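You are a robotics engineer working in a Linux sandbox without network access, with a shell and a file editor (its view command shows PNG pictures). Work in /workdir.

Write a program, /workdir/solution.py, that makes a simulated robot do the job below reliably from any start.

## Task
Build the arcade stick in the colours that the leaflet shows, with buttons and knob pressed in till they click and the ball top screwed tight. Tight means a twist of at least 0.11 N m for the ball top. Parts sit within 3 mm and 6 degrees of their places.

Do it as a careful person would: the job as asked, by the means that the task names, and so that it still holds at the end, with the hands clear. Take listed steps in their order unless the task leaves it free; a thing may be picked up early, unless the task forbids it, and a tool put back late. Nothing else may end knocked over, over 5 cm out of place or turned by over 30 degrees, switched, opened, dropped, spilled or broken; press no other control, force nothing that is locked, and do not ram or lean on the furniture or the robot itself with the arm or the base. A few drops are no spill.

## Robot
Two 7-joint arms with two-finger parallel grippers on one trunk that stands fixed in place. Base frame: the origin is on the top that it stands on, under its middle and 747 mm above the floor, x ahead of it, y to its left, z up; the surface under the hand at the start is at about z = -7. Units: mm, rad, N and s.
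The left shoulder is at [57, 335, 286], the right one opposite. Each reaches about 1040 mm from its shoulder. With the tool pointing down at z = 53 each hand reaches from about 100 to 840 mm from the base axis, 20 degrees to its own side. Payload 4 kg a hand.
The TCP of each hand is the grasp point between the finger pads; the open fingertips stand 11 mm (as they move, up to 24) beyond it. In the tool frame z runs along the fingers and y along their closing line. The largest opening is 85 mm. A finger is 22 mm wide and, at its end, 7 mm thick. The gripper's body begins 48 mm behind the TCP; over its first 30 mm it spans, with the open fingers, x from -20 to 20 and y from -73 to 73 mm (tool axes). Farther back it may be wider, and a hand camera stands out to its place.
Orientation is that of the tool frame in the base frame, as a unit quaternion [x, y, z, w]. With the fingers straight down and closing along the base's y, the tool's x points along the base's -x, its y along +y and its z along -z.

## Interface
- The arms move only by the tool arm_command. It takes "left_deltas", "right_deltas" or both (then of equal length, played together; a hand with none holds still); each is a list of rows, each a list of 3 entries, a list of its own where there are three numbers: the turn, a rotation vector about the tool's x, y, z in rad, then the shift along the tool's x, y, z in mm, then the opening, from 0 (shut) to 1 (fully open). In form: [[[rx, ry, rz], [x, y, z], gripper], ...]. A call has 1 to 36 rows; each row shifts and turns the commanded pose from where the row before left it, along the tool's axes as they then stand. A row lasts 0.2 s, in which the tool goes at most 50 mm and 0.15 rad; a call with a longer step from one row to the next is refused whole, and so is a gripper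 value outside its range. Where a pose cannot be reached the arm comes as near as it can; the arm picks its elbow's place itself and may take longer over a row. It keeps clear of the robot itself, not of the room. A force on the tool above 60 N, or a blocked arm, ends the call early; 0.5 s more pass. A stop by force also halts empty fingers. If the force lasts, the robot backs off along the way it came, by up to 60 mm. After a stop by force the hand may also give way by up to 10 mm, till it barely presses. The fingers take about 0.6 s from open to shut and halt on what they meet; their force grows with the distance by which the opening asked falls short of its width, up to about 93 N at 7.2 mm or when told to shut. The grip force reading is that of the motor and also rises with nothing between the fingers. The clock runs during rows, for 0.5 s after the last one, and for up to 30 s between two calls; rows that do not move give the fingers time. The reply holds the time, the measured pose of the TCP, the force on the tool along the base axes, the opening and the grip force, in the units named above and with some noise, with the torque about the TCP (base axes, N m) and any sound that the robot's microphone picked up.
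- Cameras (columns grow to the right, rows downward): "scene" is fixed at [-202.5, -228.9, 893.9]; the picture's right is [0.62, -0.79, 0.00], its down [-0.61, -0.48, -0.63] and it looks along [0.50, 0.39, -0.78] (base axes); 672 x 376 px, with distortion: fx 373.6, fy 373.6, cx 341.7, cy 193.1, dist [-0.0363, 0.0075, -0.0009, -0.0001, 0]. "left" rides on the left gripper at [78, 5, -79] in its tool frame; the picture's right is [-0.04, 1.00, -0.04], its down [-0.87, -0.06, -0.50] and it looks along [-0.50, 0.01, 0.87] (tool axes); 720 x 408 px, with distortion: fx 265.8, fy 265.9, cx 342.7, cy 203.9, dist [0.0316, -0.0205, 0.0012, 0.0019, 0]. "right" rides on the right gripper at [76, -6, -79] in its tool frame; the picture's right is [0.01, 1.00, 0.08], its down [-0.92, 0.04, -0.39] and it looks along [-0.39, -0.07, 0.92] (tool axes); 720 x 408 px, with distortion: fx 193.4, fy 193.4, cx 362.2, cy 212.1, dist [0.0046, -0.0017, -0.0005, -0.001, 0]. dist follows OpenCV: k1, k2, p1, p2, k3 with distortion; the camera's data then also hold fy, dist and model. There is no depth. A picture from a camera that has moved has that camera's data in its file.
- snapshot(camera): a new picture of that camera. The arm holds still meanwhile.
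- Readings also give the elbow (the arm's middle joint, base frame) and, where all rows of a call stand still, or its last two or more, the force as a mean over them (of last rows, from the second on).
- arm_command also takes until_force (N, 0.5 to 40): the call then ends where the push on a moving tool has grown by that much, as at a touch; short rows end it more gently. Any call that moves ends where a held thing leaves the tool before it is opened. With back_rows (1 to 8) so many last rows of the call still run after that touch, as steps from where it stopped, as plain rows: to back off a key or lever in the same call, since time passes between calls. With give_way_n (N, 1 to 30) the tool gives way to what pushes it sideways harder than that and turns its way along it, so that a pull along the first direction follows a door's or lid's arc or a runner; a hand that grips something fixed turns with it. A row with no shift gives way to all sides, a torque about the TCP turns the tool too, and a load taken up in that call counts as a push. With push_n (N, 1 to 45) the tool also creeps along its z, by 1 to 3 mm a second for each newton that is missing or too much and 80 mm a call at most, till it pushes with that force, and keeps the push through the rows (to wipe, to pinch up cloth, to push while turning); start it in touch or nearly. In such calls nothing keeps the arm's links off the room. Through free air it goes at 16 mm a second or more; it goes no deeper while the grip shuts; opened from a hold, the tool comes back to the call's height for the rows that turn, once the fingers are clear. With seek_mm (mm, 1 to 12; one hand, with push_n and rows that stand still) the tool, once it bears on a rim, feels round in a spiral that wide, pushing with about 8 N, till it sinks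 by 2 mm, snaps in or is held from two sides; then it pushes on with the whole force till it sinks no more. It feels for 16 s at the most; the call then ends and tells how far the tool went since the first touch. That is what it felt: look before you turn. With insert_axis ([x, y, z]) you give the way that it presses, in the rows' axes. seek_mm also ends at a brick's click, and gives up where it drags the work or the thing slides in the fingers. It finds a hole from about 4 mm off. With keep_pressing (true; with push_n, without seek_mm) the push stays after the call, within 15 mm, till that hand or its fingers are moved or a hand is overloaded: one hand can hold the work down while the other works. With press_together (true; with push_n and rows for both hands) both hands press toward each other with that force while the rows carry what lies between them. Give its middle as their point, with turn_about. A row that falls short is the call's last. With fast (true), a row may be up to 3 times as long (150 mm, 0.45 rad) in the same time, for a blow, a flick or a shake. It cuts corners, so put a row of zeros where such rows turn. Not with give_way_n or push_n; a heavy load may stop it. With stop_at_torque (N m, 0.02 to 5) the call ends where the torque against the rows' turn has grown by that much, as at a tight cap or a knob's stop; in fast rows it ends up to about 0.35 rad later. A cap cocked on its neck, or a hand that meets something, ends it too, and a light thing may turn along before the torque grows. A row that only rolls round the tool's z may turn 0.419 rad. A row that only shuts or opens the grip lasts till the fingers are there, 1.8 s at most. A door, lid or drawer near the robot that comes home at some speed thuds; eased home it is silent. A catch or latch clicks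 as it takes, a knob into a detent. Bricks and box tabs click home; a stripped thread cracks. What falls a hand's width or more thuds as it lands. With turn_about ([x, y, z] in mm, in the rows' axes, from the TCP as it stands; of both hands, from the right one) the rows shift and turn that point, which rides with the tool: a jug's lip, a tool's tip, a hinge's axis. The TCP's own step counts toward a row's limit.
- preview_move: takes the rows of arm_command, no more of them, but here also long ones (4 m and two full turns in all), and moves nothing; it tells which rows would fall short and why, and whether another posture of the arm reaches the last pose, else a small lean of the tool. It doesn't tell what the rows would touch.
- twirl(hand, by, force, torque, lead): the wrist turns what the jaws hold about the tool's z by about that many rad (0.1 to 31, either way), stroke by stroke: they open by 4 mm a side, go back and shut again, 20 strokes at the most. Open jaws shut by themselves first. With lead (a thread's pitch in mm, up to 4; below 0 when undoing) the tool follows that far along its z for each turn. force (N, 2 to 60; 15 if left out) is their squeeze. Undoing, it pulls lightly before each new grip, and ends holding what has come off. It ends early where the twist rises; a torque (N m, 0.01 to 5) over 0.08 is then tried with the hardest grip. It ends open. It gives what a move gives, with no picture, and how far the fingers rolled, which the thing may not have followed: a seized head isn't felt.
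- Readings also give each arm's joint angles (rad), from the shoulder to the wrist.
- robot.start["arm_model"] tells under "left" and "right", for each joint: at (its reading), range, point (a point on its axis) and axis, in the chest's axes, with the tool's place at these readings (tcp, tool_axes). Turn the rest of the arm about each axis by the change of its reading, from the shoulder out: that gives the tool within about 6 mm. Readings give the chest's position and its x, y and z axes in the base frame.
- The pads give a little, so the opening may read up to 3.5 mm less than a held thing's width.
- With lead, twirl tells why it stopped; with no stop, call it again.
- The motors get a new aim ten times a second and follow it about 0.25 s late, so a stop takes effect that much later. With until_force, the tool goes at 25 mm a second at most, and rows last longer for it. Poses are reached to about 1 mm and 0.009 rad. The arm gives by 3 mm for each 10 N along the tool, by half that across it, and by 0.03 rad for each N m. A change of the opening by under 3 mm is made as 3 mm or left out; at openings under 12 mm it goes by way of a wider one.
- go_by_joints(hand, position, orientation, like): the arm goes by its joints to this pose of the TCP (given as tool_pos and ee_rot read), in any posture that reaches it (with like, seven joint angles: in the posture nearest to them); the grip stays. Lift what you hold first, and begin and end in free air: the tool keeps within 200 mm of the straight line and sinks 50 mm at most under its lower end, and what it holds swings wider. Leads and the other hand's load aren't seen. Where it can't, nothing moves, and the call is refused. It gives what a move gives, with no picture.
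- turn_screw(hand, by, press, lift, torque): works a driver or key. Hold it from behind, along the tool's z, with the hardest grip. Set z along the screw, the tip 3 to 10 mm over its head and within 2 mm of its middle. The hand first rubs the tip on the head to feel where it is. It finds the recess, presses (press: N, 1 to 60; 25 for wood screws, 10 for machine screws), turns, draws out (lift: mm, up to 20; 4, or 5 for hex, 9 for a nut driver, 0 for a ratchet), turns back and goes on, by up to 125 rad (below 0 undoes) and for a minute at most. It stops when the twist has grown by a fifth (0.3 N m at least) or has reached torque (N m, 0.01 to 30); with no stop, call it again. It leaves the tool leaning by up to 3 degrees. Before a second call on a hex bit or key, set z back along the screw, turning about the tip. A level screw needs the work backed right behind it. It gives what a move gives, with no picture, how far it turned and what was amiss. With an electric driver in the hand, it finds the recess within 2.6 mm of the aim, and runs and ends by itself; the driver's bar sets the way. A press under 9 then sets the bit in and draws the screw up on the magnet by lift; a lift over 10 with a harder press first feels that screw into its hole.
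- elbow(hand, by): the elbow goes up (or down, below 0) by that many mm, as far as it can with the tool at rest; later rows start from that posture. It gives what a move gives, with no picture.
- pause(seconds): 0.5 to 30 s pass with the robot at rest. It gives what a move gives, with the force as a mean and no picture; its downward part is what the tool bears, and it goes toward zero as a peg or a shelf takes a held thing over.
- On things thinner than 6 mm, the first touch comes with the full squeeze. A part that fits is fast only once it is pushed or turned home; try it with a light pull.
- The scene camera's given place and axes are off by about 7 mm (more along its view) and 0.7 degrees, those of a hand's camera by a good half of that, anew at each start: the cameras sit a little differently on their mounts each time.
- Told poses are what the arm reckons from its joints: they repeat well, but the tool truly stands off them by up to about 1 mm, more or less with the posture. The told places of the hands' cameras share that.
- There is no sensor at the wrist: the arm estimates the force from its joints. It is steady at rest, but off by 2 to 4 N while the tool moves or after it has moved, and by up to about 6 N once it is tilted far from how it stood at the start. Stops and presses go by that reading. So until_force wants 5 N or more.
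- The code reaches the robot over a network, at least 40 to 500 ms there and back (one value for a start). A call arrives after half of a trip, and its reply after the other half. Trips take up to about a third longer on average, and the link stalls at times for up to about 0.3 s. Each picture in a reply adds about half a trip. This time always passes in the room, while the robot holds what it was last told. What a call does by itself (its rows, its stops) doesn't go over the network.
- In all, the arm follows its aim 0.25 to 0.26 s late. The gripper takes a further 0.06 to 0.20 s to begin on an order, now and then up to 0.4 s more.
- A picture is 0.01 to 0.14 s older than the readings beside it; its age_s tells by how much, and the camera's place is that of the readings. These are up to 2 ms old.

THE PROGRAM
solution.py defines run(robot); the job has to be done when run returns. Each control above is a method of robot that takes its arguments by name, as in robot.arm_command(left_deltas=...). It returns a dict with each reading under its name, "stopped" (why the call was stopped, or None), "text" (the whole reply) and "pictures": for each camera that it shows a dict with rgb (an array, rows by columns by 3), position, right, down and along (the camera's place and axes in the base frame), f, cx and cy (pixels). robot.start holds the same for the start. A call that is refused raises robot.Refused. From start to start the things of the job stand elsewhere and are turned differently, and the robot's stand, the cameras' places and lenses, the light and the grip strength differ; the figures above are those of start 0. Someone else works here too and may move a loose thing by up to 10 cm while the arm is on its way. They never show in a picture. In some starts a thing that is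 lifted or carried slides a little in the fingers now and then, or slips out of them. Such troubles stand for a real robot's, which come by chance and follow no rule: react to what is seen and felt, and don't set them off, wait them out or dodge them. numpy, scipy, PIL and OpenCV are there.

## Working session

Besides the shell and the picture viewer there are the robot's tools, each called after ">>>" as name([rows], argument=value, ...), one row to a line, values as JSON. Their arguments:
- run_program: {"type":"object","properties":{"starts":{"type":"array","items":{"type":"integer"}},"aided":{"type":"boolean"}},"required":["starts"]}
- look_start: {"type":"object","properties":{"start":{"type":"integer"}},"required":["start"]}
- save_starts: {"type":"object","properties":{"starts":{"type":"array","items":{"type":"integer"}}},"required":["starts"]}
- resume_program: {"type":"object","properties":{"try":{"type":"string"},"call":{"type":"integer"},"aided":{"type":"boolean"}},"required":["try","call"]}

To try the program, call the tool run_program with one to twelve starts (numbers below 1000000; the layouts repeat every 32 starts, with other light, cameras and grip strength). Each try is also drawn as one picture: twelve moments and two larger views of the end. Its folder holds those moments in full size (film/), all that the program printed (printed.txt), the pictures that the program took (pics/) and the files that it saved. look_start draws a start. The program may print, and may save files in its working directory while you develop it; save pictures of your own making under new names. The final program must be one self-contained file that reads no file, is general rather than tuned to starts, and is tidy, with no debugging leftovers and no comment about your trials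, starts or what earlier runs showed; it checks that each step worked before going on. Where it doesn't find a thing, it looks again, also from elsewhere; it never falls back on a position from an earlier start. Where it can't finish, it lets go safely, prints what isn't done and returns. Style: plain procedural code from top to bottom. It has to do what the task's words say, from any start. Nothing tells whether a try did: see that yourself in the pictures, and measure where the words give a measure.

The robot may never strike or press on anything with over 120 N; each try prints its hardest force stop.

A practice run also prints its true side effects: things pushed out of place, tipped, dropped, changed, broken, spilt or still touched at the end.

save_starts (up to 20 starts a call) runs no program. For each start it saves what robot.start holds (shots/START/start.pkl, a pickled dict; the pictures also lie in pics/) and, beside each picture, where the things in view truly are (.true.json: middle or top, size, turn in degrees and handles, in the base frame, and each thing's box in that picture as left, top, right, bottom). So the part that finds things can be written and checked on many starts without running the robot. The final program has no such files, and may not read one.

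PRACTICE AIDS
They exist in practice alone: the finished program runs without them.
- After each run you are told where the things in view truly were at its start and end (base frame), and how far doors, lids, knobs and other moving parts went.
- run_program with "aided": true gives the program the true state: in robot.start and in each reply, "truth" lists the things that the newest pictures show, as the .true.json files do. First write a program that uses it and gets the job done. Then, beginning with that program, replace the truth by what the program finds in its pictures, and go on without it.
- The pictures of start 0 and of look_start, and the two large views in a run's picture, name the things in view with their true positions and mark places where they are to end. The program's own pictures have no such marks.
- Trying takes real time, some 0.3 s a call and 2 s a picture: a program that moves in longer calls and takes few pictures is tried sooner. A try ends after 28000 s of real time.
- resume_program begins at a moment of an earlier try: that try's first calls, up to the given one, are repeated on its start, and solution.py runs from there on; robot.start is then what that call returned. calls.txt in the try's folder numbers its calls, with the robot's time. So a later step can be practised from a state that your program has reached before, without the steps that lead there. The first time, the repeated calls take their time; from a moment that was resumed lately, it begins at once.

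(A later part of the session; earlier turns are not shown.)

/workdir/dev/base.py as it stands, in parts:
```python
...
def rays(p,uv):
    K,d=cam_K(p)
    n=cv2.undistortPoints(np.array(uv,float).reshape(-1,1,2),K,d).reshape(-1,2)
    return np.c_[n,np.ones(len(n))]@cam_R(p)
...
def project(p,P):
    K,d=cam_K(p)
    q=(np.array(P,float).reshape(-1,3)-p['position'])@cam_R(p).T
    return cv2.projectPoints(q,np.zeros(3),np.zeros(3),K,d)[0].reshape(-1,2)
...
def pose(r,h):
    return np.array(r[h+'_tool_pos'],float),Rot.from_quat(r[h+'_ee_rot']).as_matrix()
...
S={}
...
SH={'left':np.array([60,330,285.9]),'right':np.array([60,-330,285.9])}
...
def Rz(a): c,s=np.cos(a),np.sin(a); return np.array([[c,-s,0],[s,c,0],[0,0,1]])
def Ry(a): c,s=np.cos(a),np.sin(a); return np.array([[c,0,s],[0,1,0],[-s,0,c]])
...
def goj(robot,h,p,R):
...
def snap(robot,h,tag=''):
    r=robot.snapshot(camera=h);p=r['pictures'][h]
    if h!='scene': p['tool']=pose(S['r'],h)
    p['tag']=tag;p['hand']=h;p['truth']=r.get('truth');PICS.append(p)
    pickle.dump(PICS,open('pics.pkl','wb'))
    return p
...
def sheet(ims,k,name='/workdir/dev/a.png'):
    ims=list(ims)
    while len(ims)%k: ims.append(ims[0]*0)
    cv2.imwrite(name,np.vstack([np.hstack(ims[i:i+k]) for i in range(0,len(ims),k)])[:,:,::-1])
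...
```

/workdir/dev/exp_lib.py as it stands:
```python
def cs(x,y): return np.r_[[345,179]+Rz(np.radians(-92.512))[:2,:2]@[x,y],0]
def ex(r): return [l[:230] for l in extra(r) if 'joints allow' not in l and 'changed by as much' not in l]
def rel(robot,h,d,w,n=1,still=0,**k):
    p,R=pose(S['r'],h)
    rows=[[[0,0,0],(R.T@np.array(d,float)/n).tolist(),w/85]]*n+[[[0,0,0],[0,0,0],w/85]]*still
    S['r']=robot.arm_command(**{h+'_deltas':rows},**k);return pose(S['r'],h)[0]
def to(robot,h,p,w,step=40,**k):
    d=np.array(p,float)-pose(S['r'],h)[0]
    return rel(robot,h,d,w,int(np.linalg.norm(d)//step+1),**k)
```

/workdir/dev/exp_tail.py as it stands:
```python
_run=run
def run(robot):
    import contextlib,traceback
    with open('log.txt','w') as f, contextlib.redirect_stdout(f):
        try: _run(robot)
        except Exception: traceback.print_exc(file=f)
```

>>> run_program(starts=[33], aided=true)

```text
start 33: the program ran to its end; ended at 40 s after 18 calls; force stops 0; side effects: none; picture: runs/008_start33/film.png
truly, at the start (base frame, mm): arcade stick case middle [332.0, -158.0, 44.0], turned 74.0 degrees; shaft sleeve middle [393.0, -453.0, 12.0], turned -115.0 degrees; dust washer middle [322.0, -429.0, 19.0], turned 90.0 degrees; large red button middle [385.0, 91.0, 12.0], turned -12.0 degrees; large yellow button middle [150.0, 185.0, 12.0], turned -144.0 degrees; large green button middle [532.0, 139.0, 12.0], turned -24.0 degrees; large blue button middle [447.0, 174.0, 12.0], turned 45.0 degrees; large blue button middle [35.0, -111.0, 12.0], turned 143.0 degrees; large green button middle [145.0, 110.0, 12.0], turned -174.0 degrees; large yellow button middle [160.0, -69.0, 12.0], turned 156.0 degrees; large red button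 middle [279.0, 52.0, 12.0], turned -59.0 degrees; small black button middle [104.0, -133.0, 10.0], turned 163.0 degrees; small black button middle [-44.0, -387.0, 10.0], turned 9.0 degrees; small black button middle [8.0, -221.0, 10.0], turned 82.0 degrees; small black button middle [233.0, -460.0, 10.0], turned 79.0 degrees; small orange button middle [164.0, -167.0, 10.0], turned 47.0 degrees
truly, at the end (base frame, mm): arcade stick case middle [332.0, -158.0, 44.0], turned 74.0 degrees; shaft sleeve middle [393.0, -453.0, 12.0], turned -115.0 degrees; dust washer middle [322.0, -429.0, 19.0], turned 90.0 degrees; large red button middle [385.0, 91.0, 12.0], turned -12.0 degrees; large yellow button middle [150.0, 185.0, 12.0], turned -144.0 degrees; large green button middle [532.0, 139.0, 12.0], turned -24.0 degrees; large blue button middle [447.0, 174.0, 12.0], turned 45.0 degrees; large blue button middle [35.0, -111.0, 12.0], turned 143.0 degrees; large green button middle [145.0, 110.0, 12.0], turned -174.0 degrees; large yellow button middle [160.0, -69.0, 12.0], turned 156.0 degrees; large red button middle [279.0, 52.0, 12.0], turned -59.0 degrees; small orange button middle [139.0, -502.0, 10.0], turned -84.0 degrees; small black button middle [104.0, -133.0, 10.0], turned 163.0 degrees; small black button middle [-44.0, -387.0, 10.0], turned 9.0 degrees; small black button middle [8.0, -221.0, 10.0], turned 82.0 degrees; small black button middle [233.0, -460.0, 10.0], turned 79.0 degrees
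```

```bash
cd /workdir; cut -c1-200 runs/008_start33/log.txt | grep -v '^J'; python3 - <<'E'
exec(open('/workdir/dev/base.py').read())
P=pickle.load(open('runs/008_start33/pics.pkl','rb'))
def grid(p,o,a,b,ra,rb,k,st):
    A,B=np.meshgrid(np.arange(*ra,1/k),np.arange(*rb,1/k))
    uv=project(p,o+A[...,None]*a+B[...,None]*b).reshape(A.shape+(2,)).astype(np.float32)
    im=cv2.remap(p['rgb'],uv[...,0],uv[...,1],cv2.INTER_CUBIC)
    im[(abs(A/st-np.round(A/st))<.5/k/st)&(np.arange(A.shape[0])[:,None]%3==0)]=(0,255,0);im[(abs(B/st-np.round(B/st))<.5/k/st)&(np.arange(A.shape[1])%3==0)]=(0,255,0)
    im[(abs(A)<.6/k)|(abs(B)<.6/k)]=(255,0,0)
    return cv2.resize(im,(330,390))
ims=[]
for i,ax in [(0,0),(2,1),(3,1)]:
    t,R=P[i]['other'];ims.append(grid(P[i],t,R[:,ax],R[:,2],(-110,110),(-220,40),1.5,20))
ims.append(grid(P[5],np.zeros(3),np.array([0,1,0]),np.array([0,0,-1]),(-165,165),(-370,20),1,50))
for s in [22,30,19,7]:
    p=pickle.load(open(f'shots/{s}/start.pkl','rb'))['pictures']['scene']
    ims.append(grid(p,np.zeros(3),np.array([1,0,0]),np.array([0,0,-1]),(-330,330),(-760,20),.5,50))
sheet(ims,4)
E
```

```text
NO IK right [330, -200, 330]
```

View /workdir/dev/a.png

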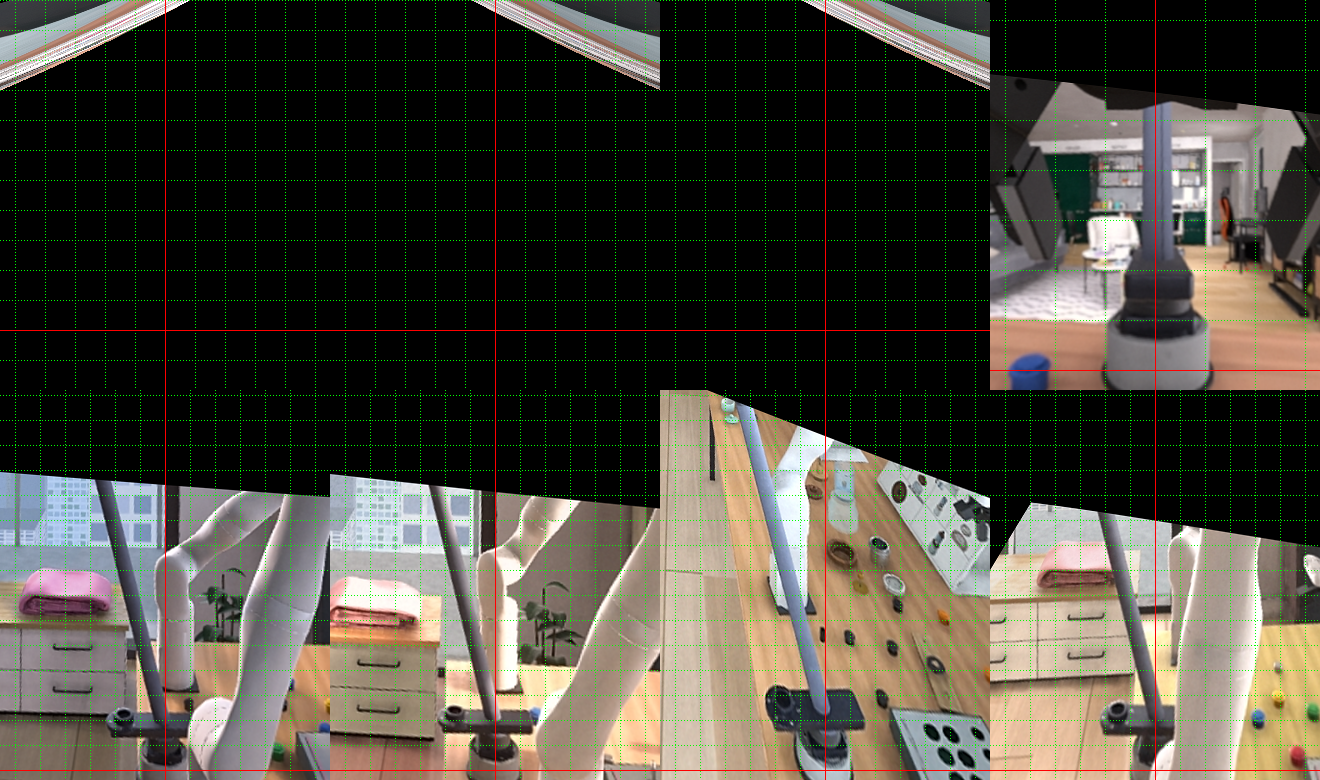

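```bash
cd /workdir; python3 - <<'E'
exec(open('/workdir/dev/base.py').read())
P=pickle.load(open('runs/004_start0/pics.pkl','rb'))
def tri(obs):
    A=0;b=0
    for i,x,y in obs:
        p=P[i];v=rays(p,[[719.5-x/2,407.5-((y%666)+150)/2]])[0];v/=np.linalg.norm(v)
        N=np.eye(3)-np.outer(v,v);A=A+N;b=b+N@p['position']
    return np.linalg.solve(A,b)
for n,o in dict(pTL=[(3,1045,274),(4,699,964),(5,624,166),(2,715,1215)],pTR=[(3,1298,267),(4,935,961),(5,909,157),(2,951,1222)],pBL=[(3,1053,432),(4,699,1123),(5,629,351)],pBR=[(3,1310,432),(4,940,1125),(5,910,352)],
 bBL=[(3,480,455),(4,165,1136),(5,33,374)],bBR=[(4,1092,1156),(5,1089,385),(3,1445,462)],bTR=[(1,1354,44),(2,1003,731)],l5=[(1,528,305),(2,241,990),(4,195,762)],l1=[(1,540,147),(2,262,828)]).items(): print(n,tri(o))
E
cat dev/base.py dev/exp_lib.py - dev/exp_tail.py > solution.py <<'E'
def hp(heading,pitch=0): return Rz(heading)@np.diag([1.,-1,-1])@Ry(pitch)
def station(robot,h,az,r,z,turn,pitch):
    s=1 if h=='left' else -1
    a=np.radians(az)*s
    return goj(robot,h,np.r_[SH[h][:2]+r*np.array([np.cos(a),np.sin(a)]),z],hp(a+s*np.radians(turn),np.radians(pitch)))
def run(robot):
    S['r']=robot.start
    station(robot,'right',60,300,330,0,0)
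    for h in ['left','right']:
        L=[(-50,400,330,45,0),(-35,520,380,35,50),(-15,430,330,15,10),(15,520,380,-15,50),(25,300,330,0,0),(120,300,330,0,5),(60,380,330,0,20)]
        for st in (L if h=='left' else L[::-1]):
            station(robot,h,*st) and snap(robot,h,'survey')
    if abs(robot.start['left_tool_pos'][1]-614.7)<1:
        goj(robot,'right',[330,0,330],hp(1.57,1.75))
        for hd in [0,-1.57]:
            goj(robot,'left',[330,200,260],hp(hd))
            for w in [45,0]:
                rel(robot,'left',[0,0,0],w)
                p=snap(robot,'right','hand');p['other']=pose(S['r'],'left')
        snap(robot,'scene')
E
```

```text
pTL [576.8   72.72  67.98]
pTR [567.24 -33.46  68.71]
pBL [540.92  76.05   6.02]
pBR [531.02 -29.76   7.33]
bBL [561.87 349.95  -7.77]
bBR [524.64 -95.29  -9.32]
bTR [643.98 -69.56 272.25]
l5 [657.39 332.27 159.94]
l1 [696.41 323.11 241.55]
```

>>> run_program(starts=[0,2,9,12,15,25], aided=true)

```text
start 0: the program ran to its end; ended at 88 s after 40 calls; force stops 0; side effects: none; picture: runs/009_start0/film.png
truly, at the start (base frame, mm): arcade stick case middle [345.0, 179.0, 38.0], turned -92.0 degrees; shaft sleeve middle [460.0, 348.0, 7.0], turned 178.0 degrees; dust washer middle [422.0, -87.0, 14.0], turned 97.0 degrees; large red button middle [326.0, 455.0, 7.0], turned -59.0 degrees; large yellow button middle [247.0, 486.0, 7.0], turned -147.0 degrees; large blue button middle [469.0, 414.0, 7.0], turned 171.0 degrees; large blue button middle [566.0, 557.0, 7.0], turned 108.0 degrees; large green button middle [486.0, 573.0, 7.0], turned 93.0 degrees; large yellow button middle [184.0, 390.0, 7.0], turned -71.0 degrees; large red button middle [141.0, 279.0, 7.0], turned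 -173.0 degrees; small orange button middle [252.0, -75.0, 5.0], turned -45.0 degrees; small black button middle [191.0, 211.0, 5.0], turned -130.0 degrees; small black button middle [187.0, 131.0, 5.0], turned 173.0 degrees; small black button middle [176.0, -203.0, 5.0], turned -54.0 degrees; small orange button middle [488.0, 36.0, 5.0], turned 177.0 degrees; volume knob middle [412.0, 396.0, 2.0], turned -134.0 degrees
truly, at the end (base frame, mm): arcade stick case middle [345.0, 179.0, 38.0], turned -92.0 degrees; shaft sleeve middle [460.0, 348.0, 7.0], turned 178.0 degrees; dust washer middle [422.0, -87.0, 14.0], turned 97.0 degrees; large red button middle [326.0, 455.0, 7.0], turned -59.0 degrees; large yellow button middle [247.0, 486.0, 7.0], turned -147.0 degrees; large green button middle [91.0, 475.0, 7.0], turned -17.0 degrees; large blue button middle [469.0, 414.0, 7.0], turned 171.0 degrees; large blue button middle [566.0, 557.0, 7.0], turned 108.0 degrees; large green button middle [486.0, 573.0, 7.0], turned 93.0 degrees; large yellow button middle [184.0, 390.0, 7.0], turned -71.0 degrees; large red button middle [141.0, 279.0, 7.0], turned -173.0 degrees; small orange button middle [252.0, -75.0, 5.0], turned -45.0 degrees; small black button middle [191.0, 211.0, 5.0], turned -130.0 degrees; small black button middle [95.0, 36.0, 5.0], turned -67.0 degrees; small black button middle [187.0, 131.0, 5.0], turned 173.0 degrees; small black button middle [176.0, -203.0, 5.0], turned -54.0 degrees

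start 2: the program ran to its end; ended at 81 s after 29 calls; force stops 0; side effects: none; picture: runs/009_start2/film.png
truly, at the start (base frame, mm): arcade stick case middle [218.0, -21.0, 44.0], turned -175.0 degrees; shaft sleeve middle [201.0, -237.0, 14.0], turned -64.0 degrees; dust washer middle [357.0, -349.0, 20.0], turned 101.0 degrees; large red button middle [201.0, -325.0, 13.0], turned 37.0 degrees; large yellow button middle [432.0, 265.0, 13.0], turned -93.0 degrees; large green button middle [430.0, 59.0, 13.0], turned -6.0 degrees; large blue button middle [420.0, -23.0, 13.0], turned -30.0 degrees; large blue button middle [362.0, -184.0, 13.0], turned -44.0 degrees; large green button middle [447.0, -130.0, 13.0], turned -11.0 degrees; large yellow button middle [228.0, 286.0, 13.0], turned 36.0 degrees; large red button middle [194.0, 127.0, 13.0], turned -63.0 degrees; small orange button middle [202.0, -377.0, 12.0], turned 146.0 degrees; small black button middle [283.0, -368.0, 12.0], turned 1.0 degrees; small black button middle [340.0, 150.0, 12.0], turned -30.0 degrees; small black button middle [534.0, 200.0, 12.0], turned -77.0 degrees; small black button middle [316.0, 307.0, 12.0], turned -85.0 degrees
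truly, at the end (base frame, mm): arcade stick case middle [218.0, -21.0, 44.0], turned -175.0 degrees; shaft sleeve middle [201.0, -237.0, 14.0], turned -64.0 degrees; dust washer middle [357.0, -349.0, 20.0], turned 101.0 degrees; large red button middle [201.0, -325.0, 13.0], turned 37.0 degrees; large yellow button middle [432.0, 265.0, 13.0], turned -93.0 degrees; large green button middle [430.0, 59.0, 13.0], turned -6.0 degrees; large blue button middle [420.0, -23.0, 13.0], turned -30.0 degrees; large blue button middle [362.0, -184.0, 13.0], turned -44.0 degrees; large green button middle [447.0, -130.0, 13.0], turned -11.0 degrees; large yellow button middle [228.0, 286.0, 13.0], turned 36.0 degrees; large red button middle [194.0, 127.0, 13.0], turned -63.0 degrees; small orange button middle [202.0, -377.0, 12.0], turned 146.0 degrees; small black button middle [283.0, -368.0, 12.0], turned 1.0 degrees; small black button middle [340.0, 150.0, 12.0], turned -30.0 degrees; small black button middle [534.0, 200.0, 12.0], turned -77.0 degrees; small black button middle [316.0, 307.0, 12.0], turned -85.0 degrees

start 9: the program ran to its end; ended at 75 s after 29 calls; force stops 0; side effects: none; picture: runs/009_start9/film.png
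truly, at the start (base frame, mm): arcade stick case middle [320.0, -151.0, 45.0], turned -83.0 degrees; shaft sleeve middle [241.0, -456.0, 13.0], turned 16.0 degrees; dust washer middle [398.0, -406.0, 19.0], turned -93.0 degrees; large yellow button middle [129.0, -12.0, 12.0], turned -106.0 degrees; large blue button middle [487.0, -287.0, 12.0], turned 90.0 degrees; large green button middle [599.0, -383.0, 12.0], turned 36.0 degrees; large red button middle [188.0, -184.0, 12.0], turned 29.0 degrees; large red button middle [411.0, 208.0, 12.0], turned 41.0 degrees; large green button middle [280.0, 96.0, 12.0], turned 140.0 degrees; large blue button middle [113.0, -227.0, 12.0], turned -111.0 degrees; large yellow button middle [441.0, 42.0, 12.0], turned -167.0 degrees; small orange button middle [150.0, 41.0, 11.0], turned -8.0 degrees; small black button middle [505.0, -359.0, 11.0], turned -148.0 degrees; small black button middle [293.0, -482.0, 11.0], turned 164.0 degrees; small black button middle [141.0, 318.0, 11.0], turned -63.0 degrees; small black button middle [378.0, 164.0, 11.0], turned -28.0 degrees
truly, at the end (base frame, mm): arcade stick case middle [320.0, -151.0, 45.0], turned -83.0 degrees; shaft sleeve middle [241.0, -456.0, 13.0], turned 16.0 degrees; dust washer middle [398.0, -406.0, 19.0], turned -93.0 degrees; large yellow button middle [129.0, -12.0, 12.0], turned -106.0 degrees; large blue button middle [487.0, -287.0, 12.0], turned 90.0 degrees; large green button middle [599.0, -383.0, 12.0], turned 36.0 degrees; large red button middle [188.0, -184.0, 12.0], turned 29.0 degrees; large red button middle [411.0, 208.0, 12.0], turned 41.0 degrees; large green button middle [280.0, 96.0, 12.0], turned 140.0 degrees; large blue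 button middle [113.0, -227.0, 12.0], turned -111.0 degrees; large yellow button middle [441.0, 42.0, 12.0], turned -167.0 degrees; small orange button middle [150.0, 41.0, 11.0], turned -8.0 degrees; small black button middle [505.0, -359.0, 11.0], turned -148.0 degrees; small black button middle [293.0, -482.0, 11.0], turned 164.0 degrees; small black button middle [141.0, 318.0, 11.0], turned -63.0 degrees; small black button middle [378.0, 164.0, 11.0], turned -28.0 degrees

start 12: the program ran to its end; ended at 73 s after 29 calls; force stops 0; side effects: none; picture: runs/009_start12/film.png
truly, at the start (base frame, mm): arcade stick case middle [300.0, 12.0, 37.0], turned -92.0 degrees; shaft sleeve middle [431.0, 172.0, 7.0], turned 153.0 degrees; dust washer middle [361.0, -292.0, 13.0], turned 84.0 degrees; large red button middle [131.0, 9.0, 6.0], turned -55.0 degrees; large yellow button middle [402.0, 224.0, 6.0], turned -180.0 degrees; large green button middle [421.0, 298.0, 6.0], turned 30.0 degrees; large blue button middle [163.0, 156.0, 6.0], turned 178.0 degrees; large blue button middle [398.0, 450.0, 6.0], turned -24.0 degrees; large green button middle [267.0, 273.0, 6.0], turned 124.0 degrees; large yellow button middle [323.0, 430.0, 6.0], turned 123.0 degrees; large red button middle [36.0, 232.0, 6.0], turned -36.0 degrees; small orange button middle [443.0, -61.0, 5.0], turned 111.0 degrees; small black button middle [550.0, -301.0, 5.0], turned 146.0 degrees; small black button middle [243.0, -171.0, 5.0], turned -149.0 degrees; small black button middle [118.0, -173.0, 5.0], turned -72.0 degrees; small black button middle [162.0, -71.0, 5.0], turned 89.0 degrees
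truly, at the end (base frame, mm): arcade stick case middle [300.0, 12.0, 37.0], turned -92.0 degrees; shaft sleeve middle [431.0, 172.0, 7.0], turned 153.0 degrees; dust washer middle [361.0, -292.0, 13.0], turned 84.0 degrees; large red button middle [131.0, 9.0, 6.0], turned -55.0 degrees; large yellow button middle [402.0, 224.0, 6.0], turned -180.0 degrees; large green button middle [421.0, 298.0, 6.0], turned 30.0 degrees; large blue button middle [163.0, 156.0, 6.0], turned 178.0 degrees; large blue button middle [398.0, 450.0, 6.0], turned -24.0 degrees; large green button middle [267.0, 273.0, 6.0], turned 124.0 degrees; large yellow button middle [323.0, 430.0, 6.0], turned 123.0 degrees; large red button middle [36.0, 232.0, 6.0], turned -36.0 degrees; small orange button middle [443.0, -61.0, 5.0], turned 111.0 degrees; small black button middle [550.0, -301.0, 5.0], turned 146.0 degrees; small black button middle [243.0, -171.0, 5.0], turned -149.0 degrees; small black button middle [118.0, -173.0, 5.0], turned -72.0 degrees; small black button middle [162.0, -71.0, 5.0], turned 89.0 degrees

start 15: the program ran to its end; ended at 66 s after 29 calls; force stops 0; side effects: none; picture: runs/009_start15/film.png
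truly, at the start (base frame, mm): arcade stick case middle [343.0, 366.0, 37.0], turned 87.0 degrees; shaft sleeve middle [163.0, 407.0, 6.0], turned 142.0 degrees; dust washer middle [286.0, 50.0, 13.0], turned 113.0 degrees; large red button middle [221.0, 753.0, 6.0], turned -8.0 degrees; large blue button middle [483.0, 656.0, 6.0], turned -114.0 degrees; large green button middle [338.0, 691.0, 6.0], turned -97.0 degrees; large yellow button middle [83.0, 648.0, 6.0], turned 35.0 degrees; large yellow button middle [143.0, 570.0, 6.0], turned 155.0 degrees; large green button middle [529.0, 530.0, 6.0], turned 95.0 degrees; large blue button middle [352.0, 9.0, 6.0], turned 36.0 degrees; large red button middle [207.0, 191.0, 6.0], turned 170.0 degrees; small orange button middle [416.0, 78.0, 4.0], turned -44.0 degrees; small black button middle [142.0, 22.0, 4.0], turned -74.0 degrees; small black button middle [507.0, 755.0, 4.0], turned 76.0 degrees; small black button middle [401.0, 600.0, 4.0], turned -145.0 degrees; small black button middle [111.0, 403.0, 4.0], turned -59.0 degrees
truly, at the end (base frame, mm): arcade stick case middle [343.0, 366.0, 37.0], turned 87.0 degrees; shaft sleeve middle [163.0, 407.0, 6.0], turned 142.0 degrees; dust washer middle [286.0, 50.0, 13.0], turned 113.0 degrees; large red button middle [221.0, 753.0, 6.0], turned -8.0 degrees; large blue button middle [483.0, 656.0, 6.0], turned -114.0 degrees; large green button middle [338.0, 691.0, 6.0], turned -97.0 degrees; large yellow button middle [83.0, 648.0, 6.0], turned 35.0 degrees; large yellow button middle [143.0, 570.0, 6.0], turned 155.0 degrees; large green button middle [529.0, 530.0, 6.0], turned 95.0 degrees; large blue button middle [352.0, 9.0, 6.0], turned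 36.0 degrees; large red button middle [207.0, 191.0, 6.0], turned 170.0 degrees; small orange button middle [416.0, 78.0, 4.0], turned -44.0 degrees; small black button middle [142.0, 22.0, 4.0], turned -74.0 degrees; small black button middle [507.0, 755.0, 4.0], turned 76.0 degrees; small black button middle [401.0, 600.0, 4.0], turned -145.0 degrees; small black button middle [111.0, 403.0, 4.0], turned -59.0 degrees

start 25: the program ran to its end; ended at 61 s after 29 calls; force stops 0; side effects: none; picture: runs/009_start25/film.png
truly, at the start (base frame, mm): arcade stick case middle [397.0, 302.0, 40.0], turned 178.0 degrees; shaft sleeve middle [290.0, -60.0, 17.0], turned -79.0 degrees; dust washer middle [334.0, -6.0, 16.0], turned 41.0 degrees; large red button middle [407.0, 592.0, 9.0], turned -126.0 degrees; large yellow button middle [618.0, 488.0, 9.0], turned 89.0 degrees; large green button middle [565.0, 612.0, 9.0], turned -142.0 degrees; large blue button middle [522.0, 507.0, 9.0], turned -78.0 degrees; large blue button middle [868.0, 374.0, 9.0], turned -133.0 degrees; large green button middle [749.0, 360.0, 9.0], turned -98.0 degrees; large yellow button middle [704.0, 513.0, 9.0], turned 104.0 degrees; large red button middle [651.0, 238.0, 9.0], turned 23.0 degrees; small orange button middle [308.0, 75.0, 8.0], turned 12.0 degrees; small black button middle [549.0, 126.0, 8.0], turned -56.0 degrees; small black button middle [446.0, 16.0, 8.0], turned 112.0 degrees; small black button middle [192.0, -60.0, 8.0], turned 102.0 degrees; small orange button middle [360.0, -205.0, 8.0], turned -135.0 degrees
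truly, at the end (base frame, mm): arcade stick case middle [397.0, 302.0, 40.0], turned 178.0 degrees; shaft sleeve middle [290.0, -60.0, 17.0], turned -79.0 degrees; dust washer middle [334.0, -6.0, 16.0], turned 41.0 degrees; large red button middle [407.0, 592.0, 9.0], turned -126.0 degrees; large yellow button middle [618.0, 488.0, 9.0], turned 89.0 degrees; large green button middle [565.0, 612.0, 9.0], turned -142.0 degrees; large blue button middle [522.0, 507.0, 9.0], turned -78.0 degrees; large blue button middle [868.0, 374.0, 9.0], turned -133.0 degrees; large green button middle [749.0, 360.0, 9.0], turned -98.0 degrees; large yellow button middle [704.0, 513.0, 9.0], turned 104.0 degrees; large red button middle [651.0, 238.0, 9.0], turned 23.0 degrees; small orange button middle [308.0, 75.0, 8.0], turned 12.0 degrees; small black button middle [549.0, 126.0, 8.0], turned -56.0 degrees; small black button middle [61.0, 165.0, 8.0], turned -156.0 degrees; small black button middle [446.0, 16.0, 8.0], turned 112.0 degrees; small black button middle [192.0, -60.0, 8.0], turned 102.0 degrees
```

```bash
cd /workdir; ls runs; cat runs/*_start25/log.txt | sed 's/err.*dq/dq/' | cut -c1-150
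```

```text
002_start1
004_start0
005_start0
006_start0
007_start0
008_start33
009_start0
009_start12
009_start15
009_start2
009_start25
009_start9
J right [ 210.  -589.8  330. ] dq [ 0.55  0.08  0.11 -0.1  -0.07  0.01  0.4 ] stopped (right hand): the arm was blocked (forearm on something outside)
J left [317.1  23.6 330. ] dq [-0.02  0.   -0.03 -0.    0.01 -0.   -0.01] None t 11.6 real 2.9
J left [486.   31.7 380. ] dq [-0.01  0.   -0.01 -0.   -0.   -0.    0.  ] None t 15.5 real 1.9
J left [475.3 218.7 330. ] dq [ 0.02 -0.    0.03  0.01 -0.   -0.01  0.01] None t 20.0 real 2.3
J left [562.3 464.6 380. ] dq [ 0.21 -0.    0.22  0.   -0.    0.02  0.01] None t 25.0 real 2.6
J left [331.9 456.8 330. ] dq [ 0.2  -0.01  0.2   0.01  0.    0.    0.  ] None t 29.2 real 1.9
J left [-90.  589.8 330. ] dq [ 0.14 -0.    0.13  0.    0.01  0.   -0.01] None t 34.7 real 2.6
J left [250.  659.1 330. ] dq [-0.02  0.   -0.01 -0.    0.    0.    0.  ] None t 38.3 real 1.7
J right [ 250.  -659.1  330. ] dq [ 0.55  0.08  0.13 -0.15 -0.1   0.26  0.09] stopped (right hand): the arm was blocked (hand on something outside); t
J right [ -90.  -589.8  330. ] dq [ 1.58  0.08  0.15 -0.1  -0.17 -0.07 -0.02] stopped (right hand): the arm was blocked (hand on something outside); t
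J right [ 331.9 -456.8  330. ] dq [ 0.04 -0.    0.04  0.    0.01  0.   -0.  ] None t 43.7 real 0.8
J right [ 562.3 -464.6  380. ] dq [ 0.09 -0.06  0.04  0.1   0.06  0.04 -0.17] stopped (right hand): the arm was blocked (hand on something outside); t
J right [ 475.3 -218.7  330. ] dq [-0.05 -0.   -0.05  0.    0.01 -0.   -0.01] None t 52.3 real 2.3
J right [486.  -31.7 380. ] dq [-0.04  0.   -0.04 -0.    0.01  0.   -0.  ] None t 56.8 real 2.1
J right [317.1 -23.6 330. ] dq [-0.01  0.   -0.   -0.    0.    0.    0.  ] None t 60.6 real 1.8
```

```bash
cd /workdir; grep -c -i 'stopped\|refused\|NO IK' runs/009*/log.txt; python3 - <<'E'
exec(open('/workdir/dev/base.py').read())
P=[p for p in pickle.load(open('runs/009_start0/pics.pkl','rb')) if p['tag']=='hand']
def grid(p,o,a,b,ra,rb,k,st):
    A,B=np.meshgrid(np.arange(*ra,1/k),np.arange(*rb,1/k))
    uv=project(p,o+A[...,None]*a+B[...,None]*b).reshape(A.shape+(2,)).astype(np.float32)
    im=cv2.remap(p['rgb'],uv[...,0],uv[...,1],cv2.INTER_CUBIC)
    im[(abs(A/st-np.round(A/st))<.5/k/st)&(np.arange(A.shape[0])[:,None]%3==0)]=(0,255,0);im[(abs(B/st-np.round(B/st))<.5/k/st)&(np.arange(A.shape[1])%3==0)]=(0,255,0)
    im[(abs(A)<.6/k)|(abs(B)<.6/k)]=(255,0,0)
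    return cv2.resize(im,(440,520))
ims=[]
for i,ax in [(0,0),(2,1),(3,1)]:
    t,R=P[i]['other'];ims.append(grid(P[i],t,R[:,ax],R[:,2],(-110,110),(-220,40),2,20))
sheet(ims,3)
P=pickle.load(open('runs/009_start25/pics.pkl','rb'))
sheet([cv2.resize(p['rgb'],(330,187),interpolation=cv2.INTER_AREA) for p in P],4,'dev/b.png')
E
```

```text
runs/009_start0/log.txt:1
runs/009_start12/log.txt:0
runs/009_start15/log.txt:0
runs/009_start2/log.txt:0
runs/009_start25/log.txt:4
runs/009_start9/log.txt:0
```

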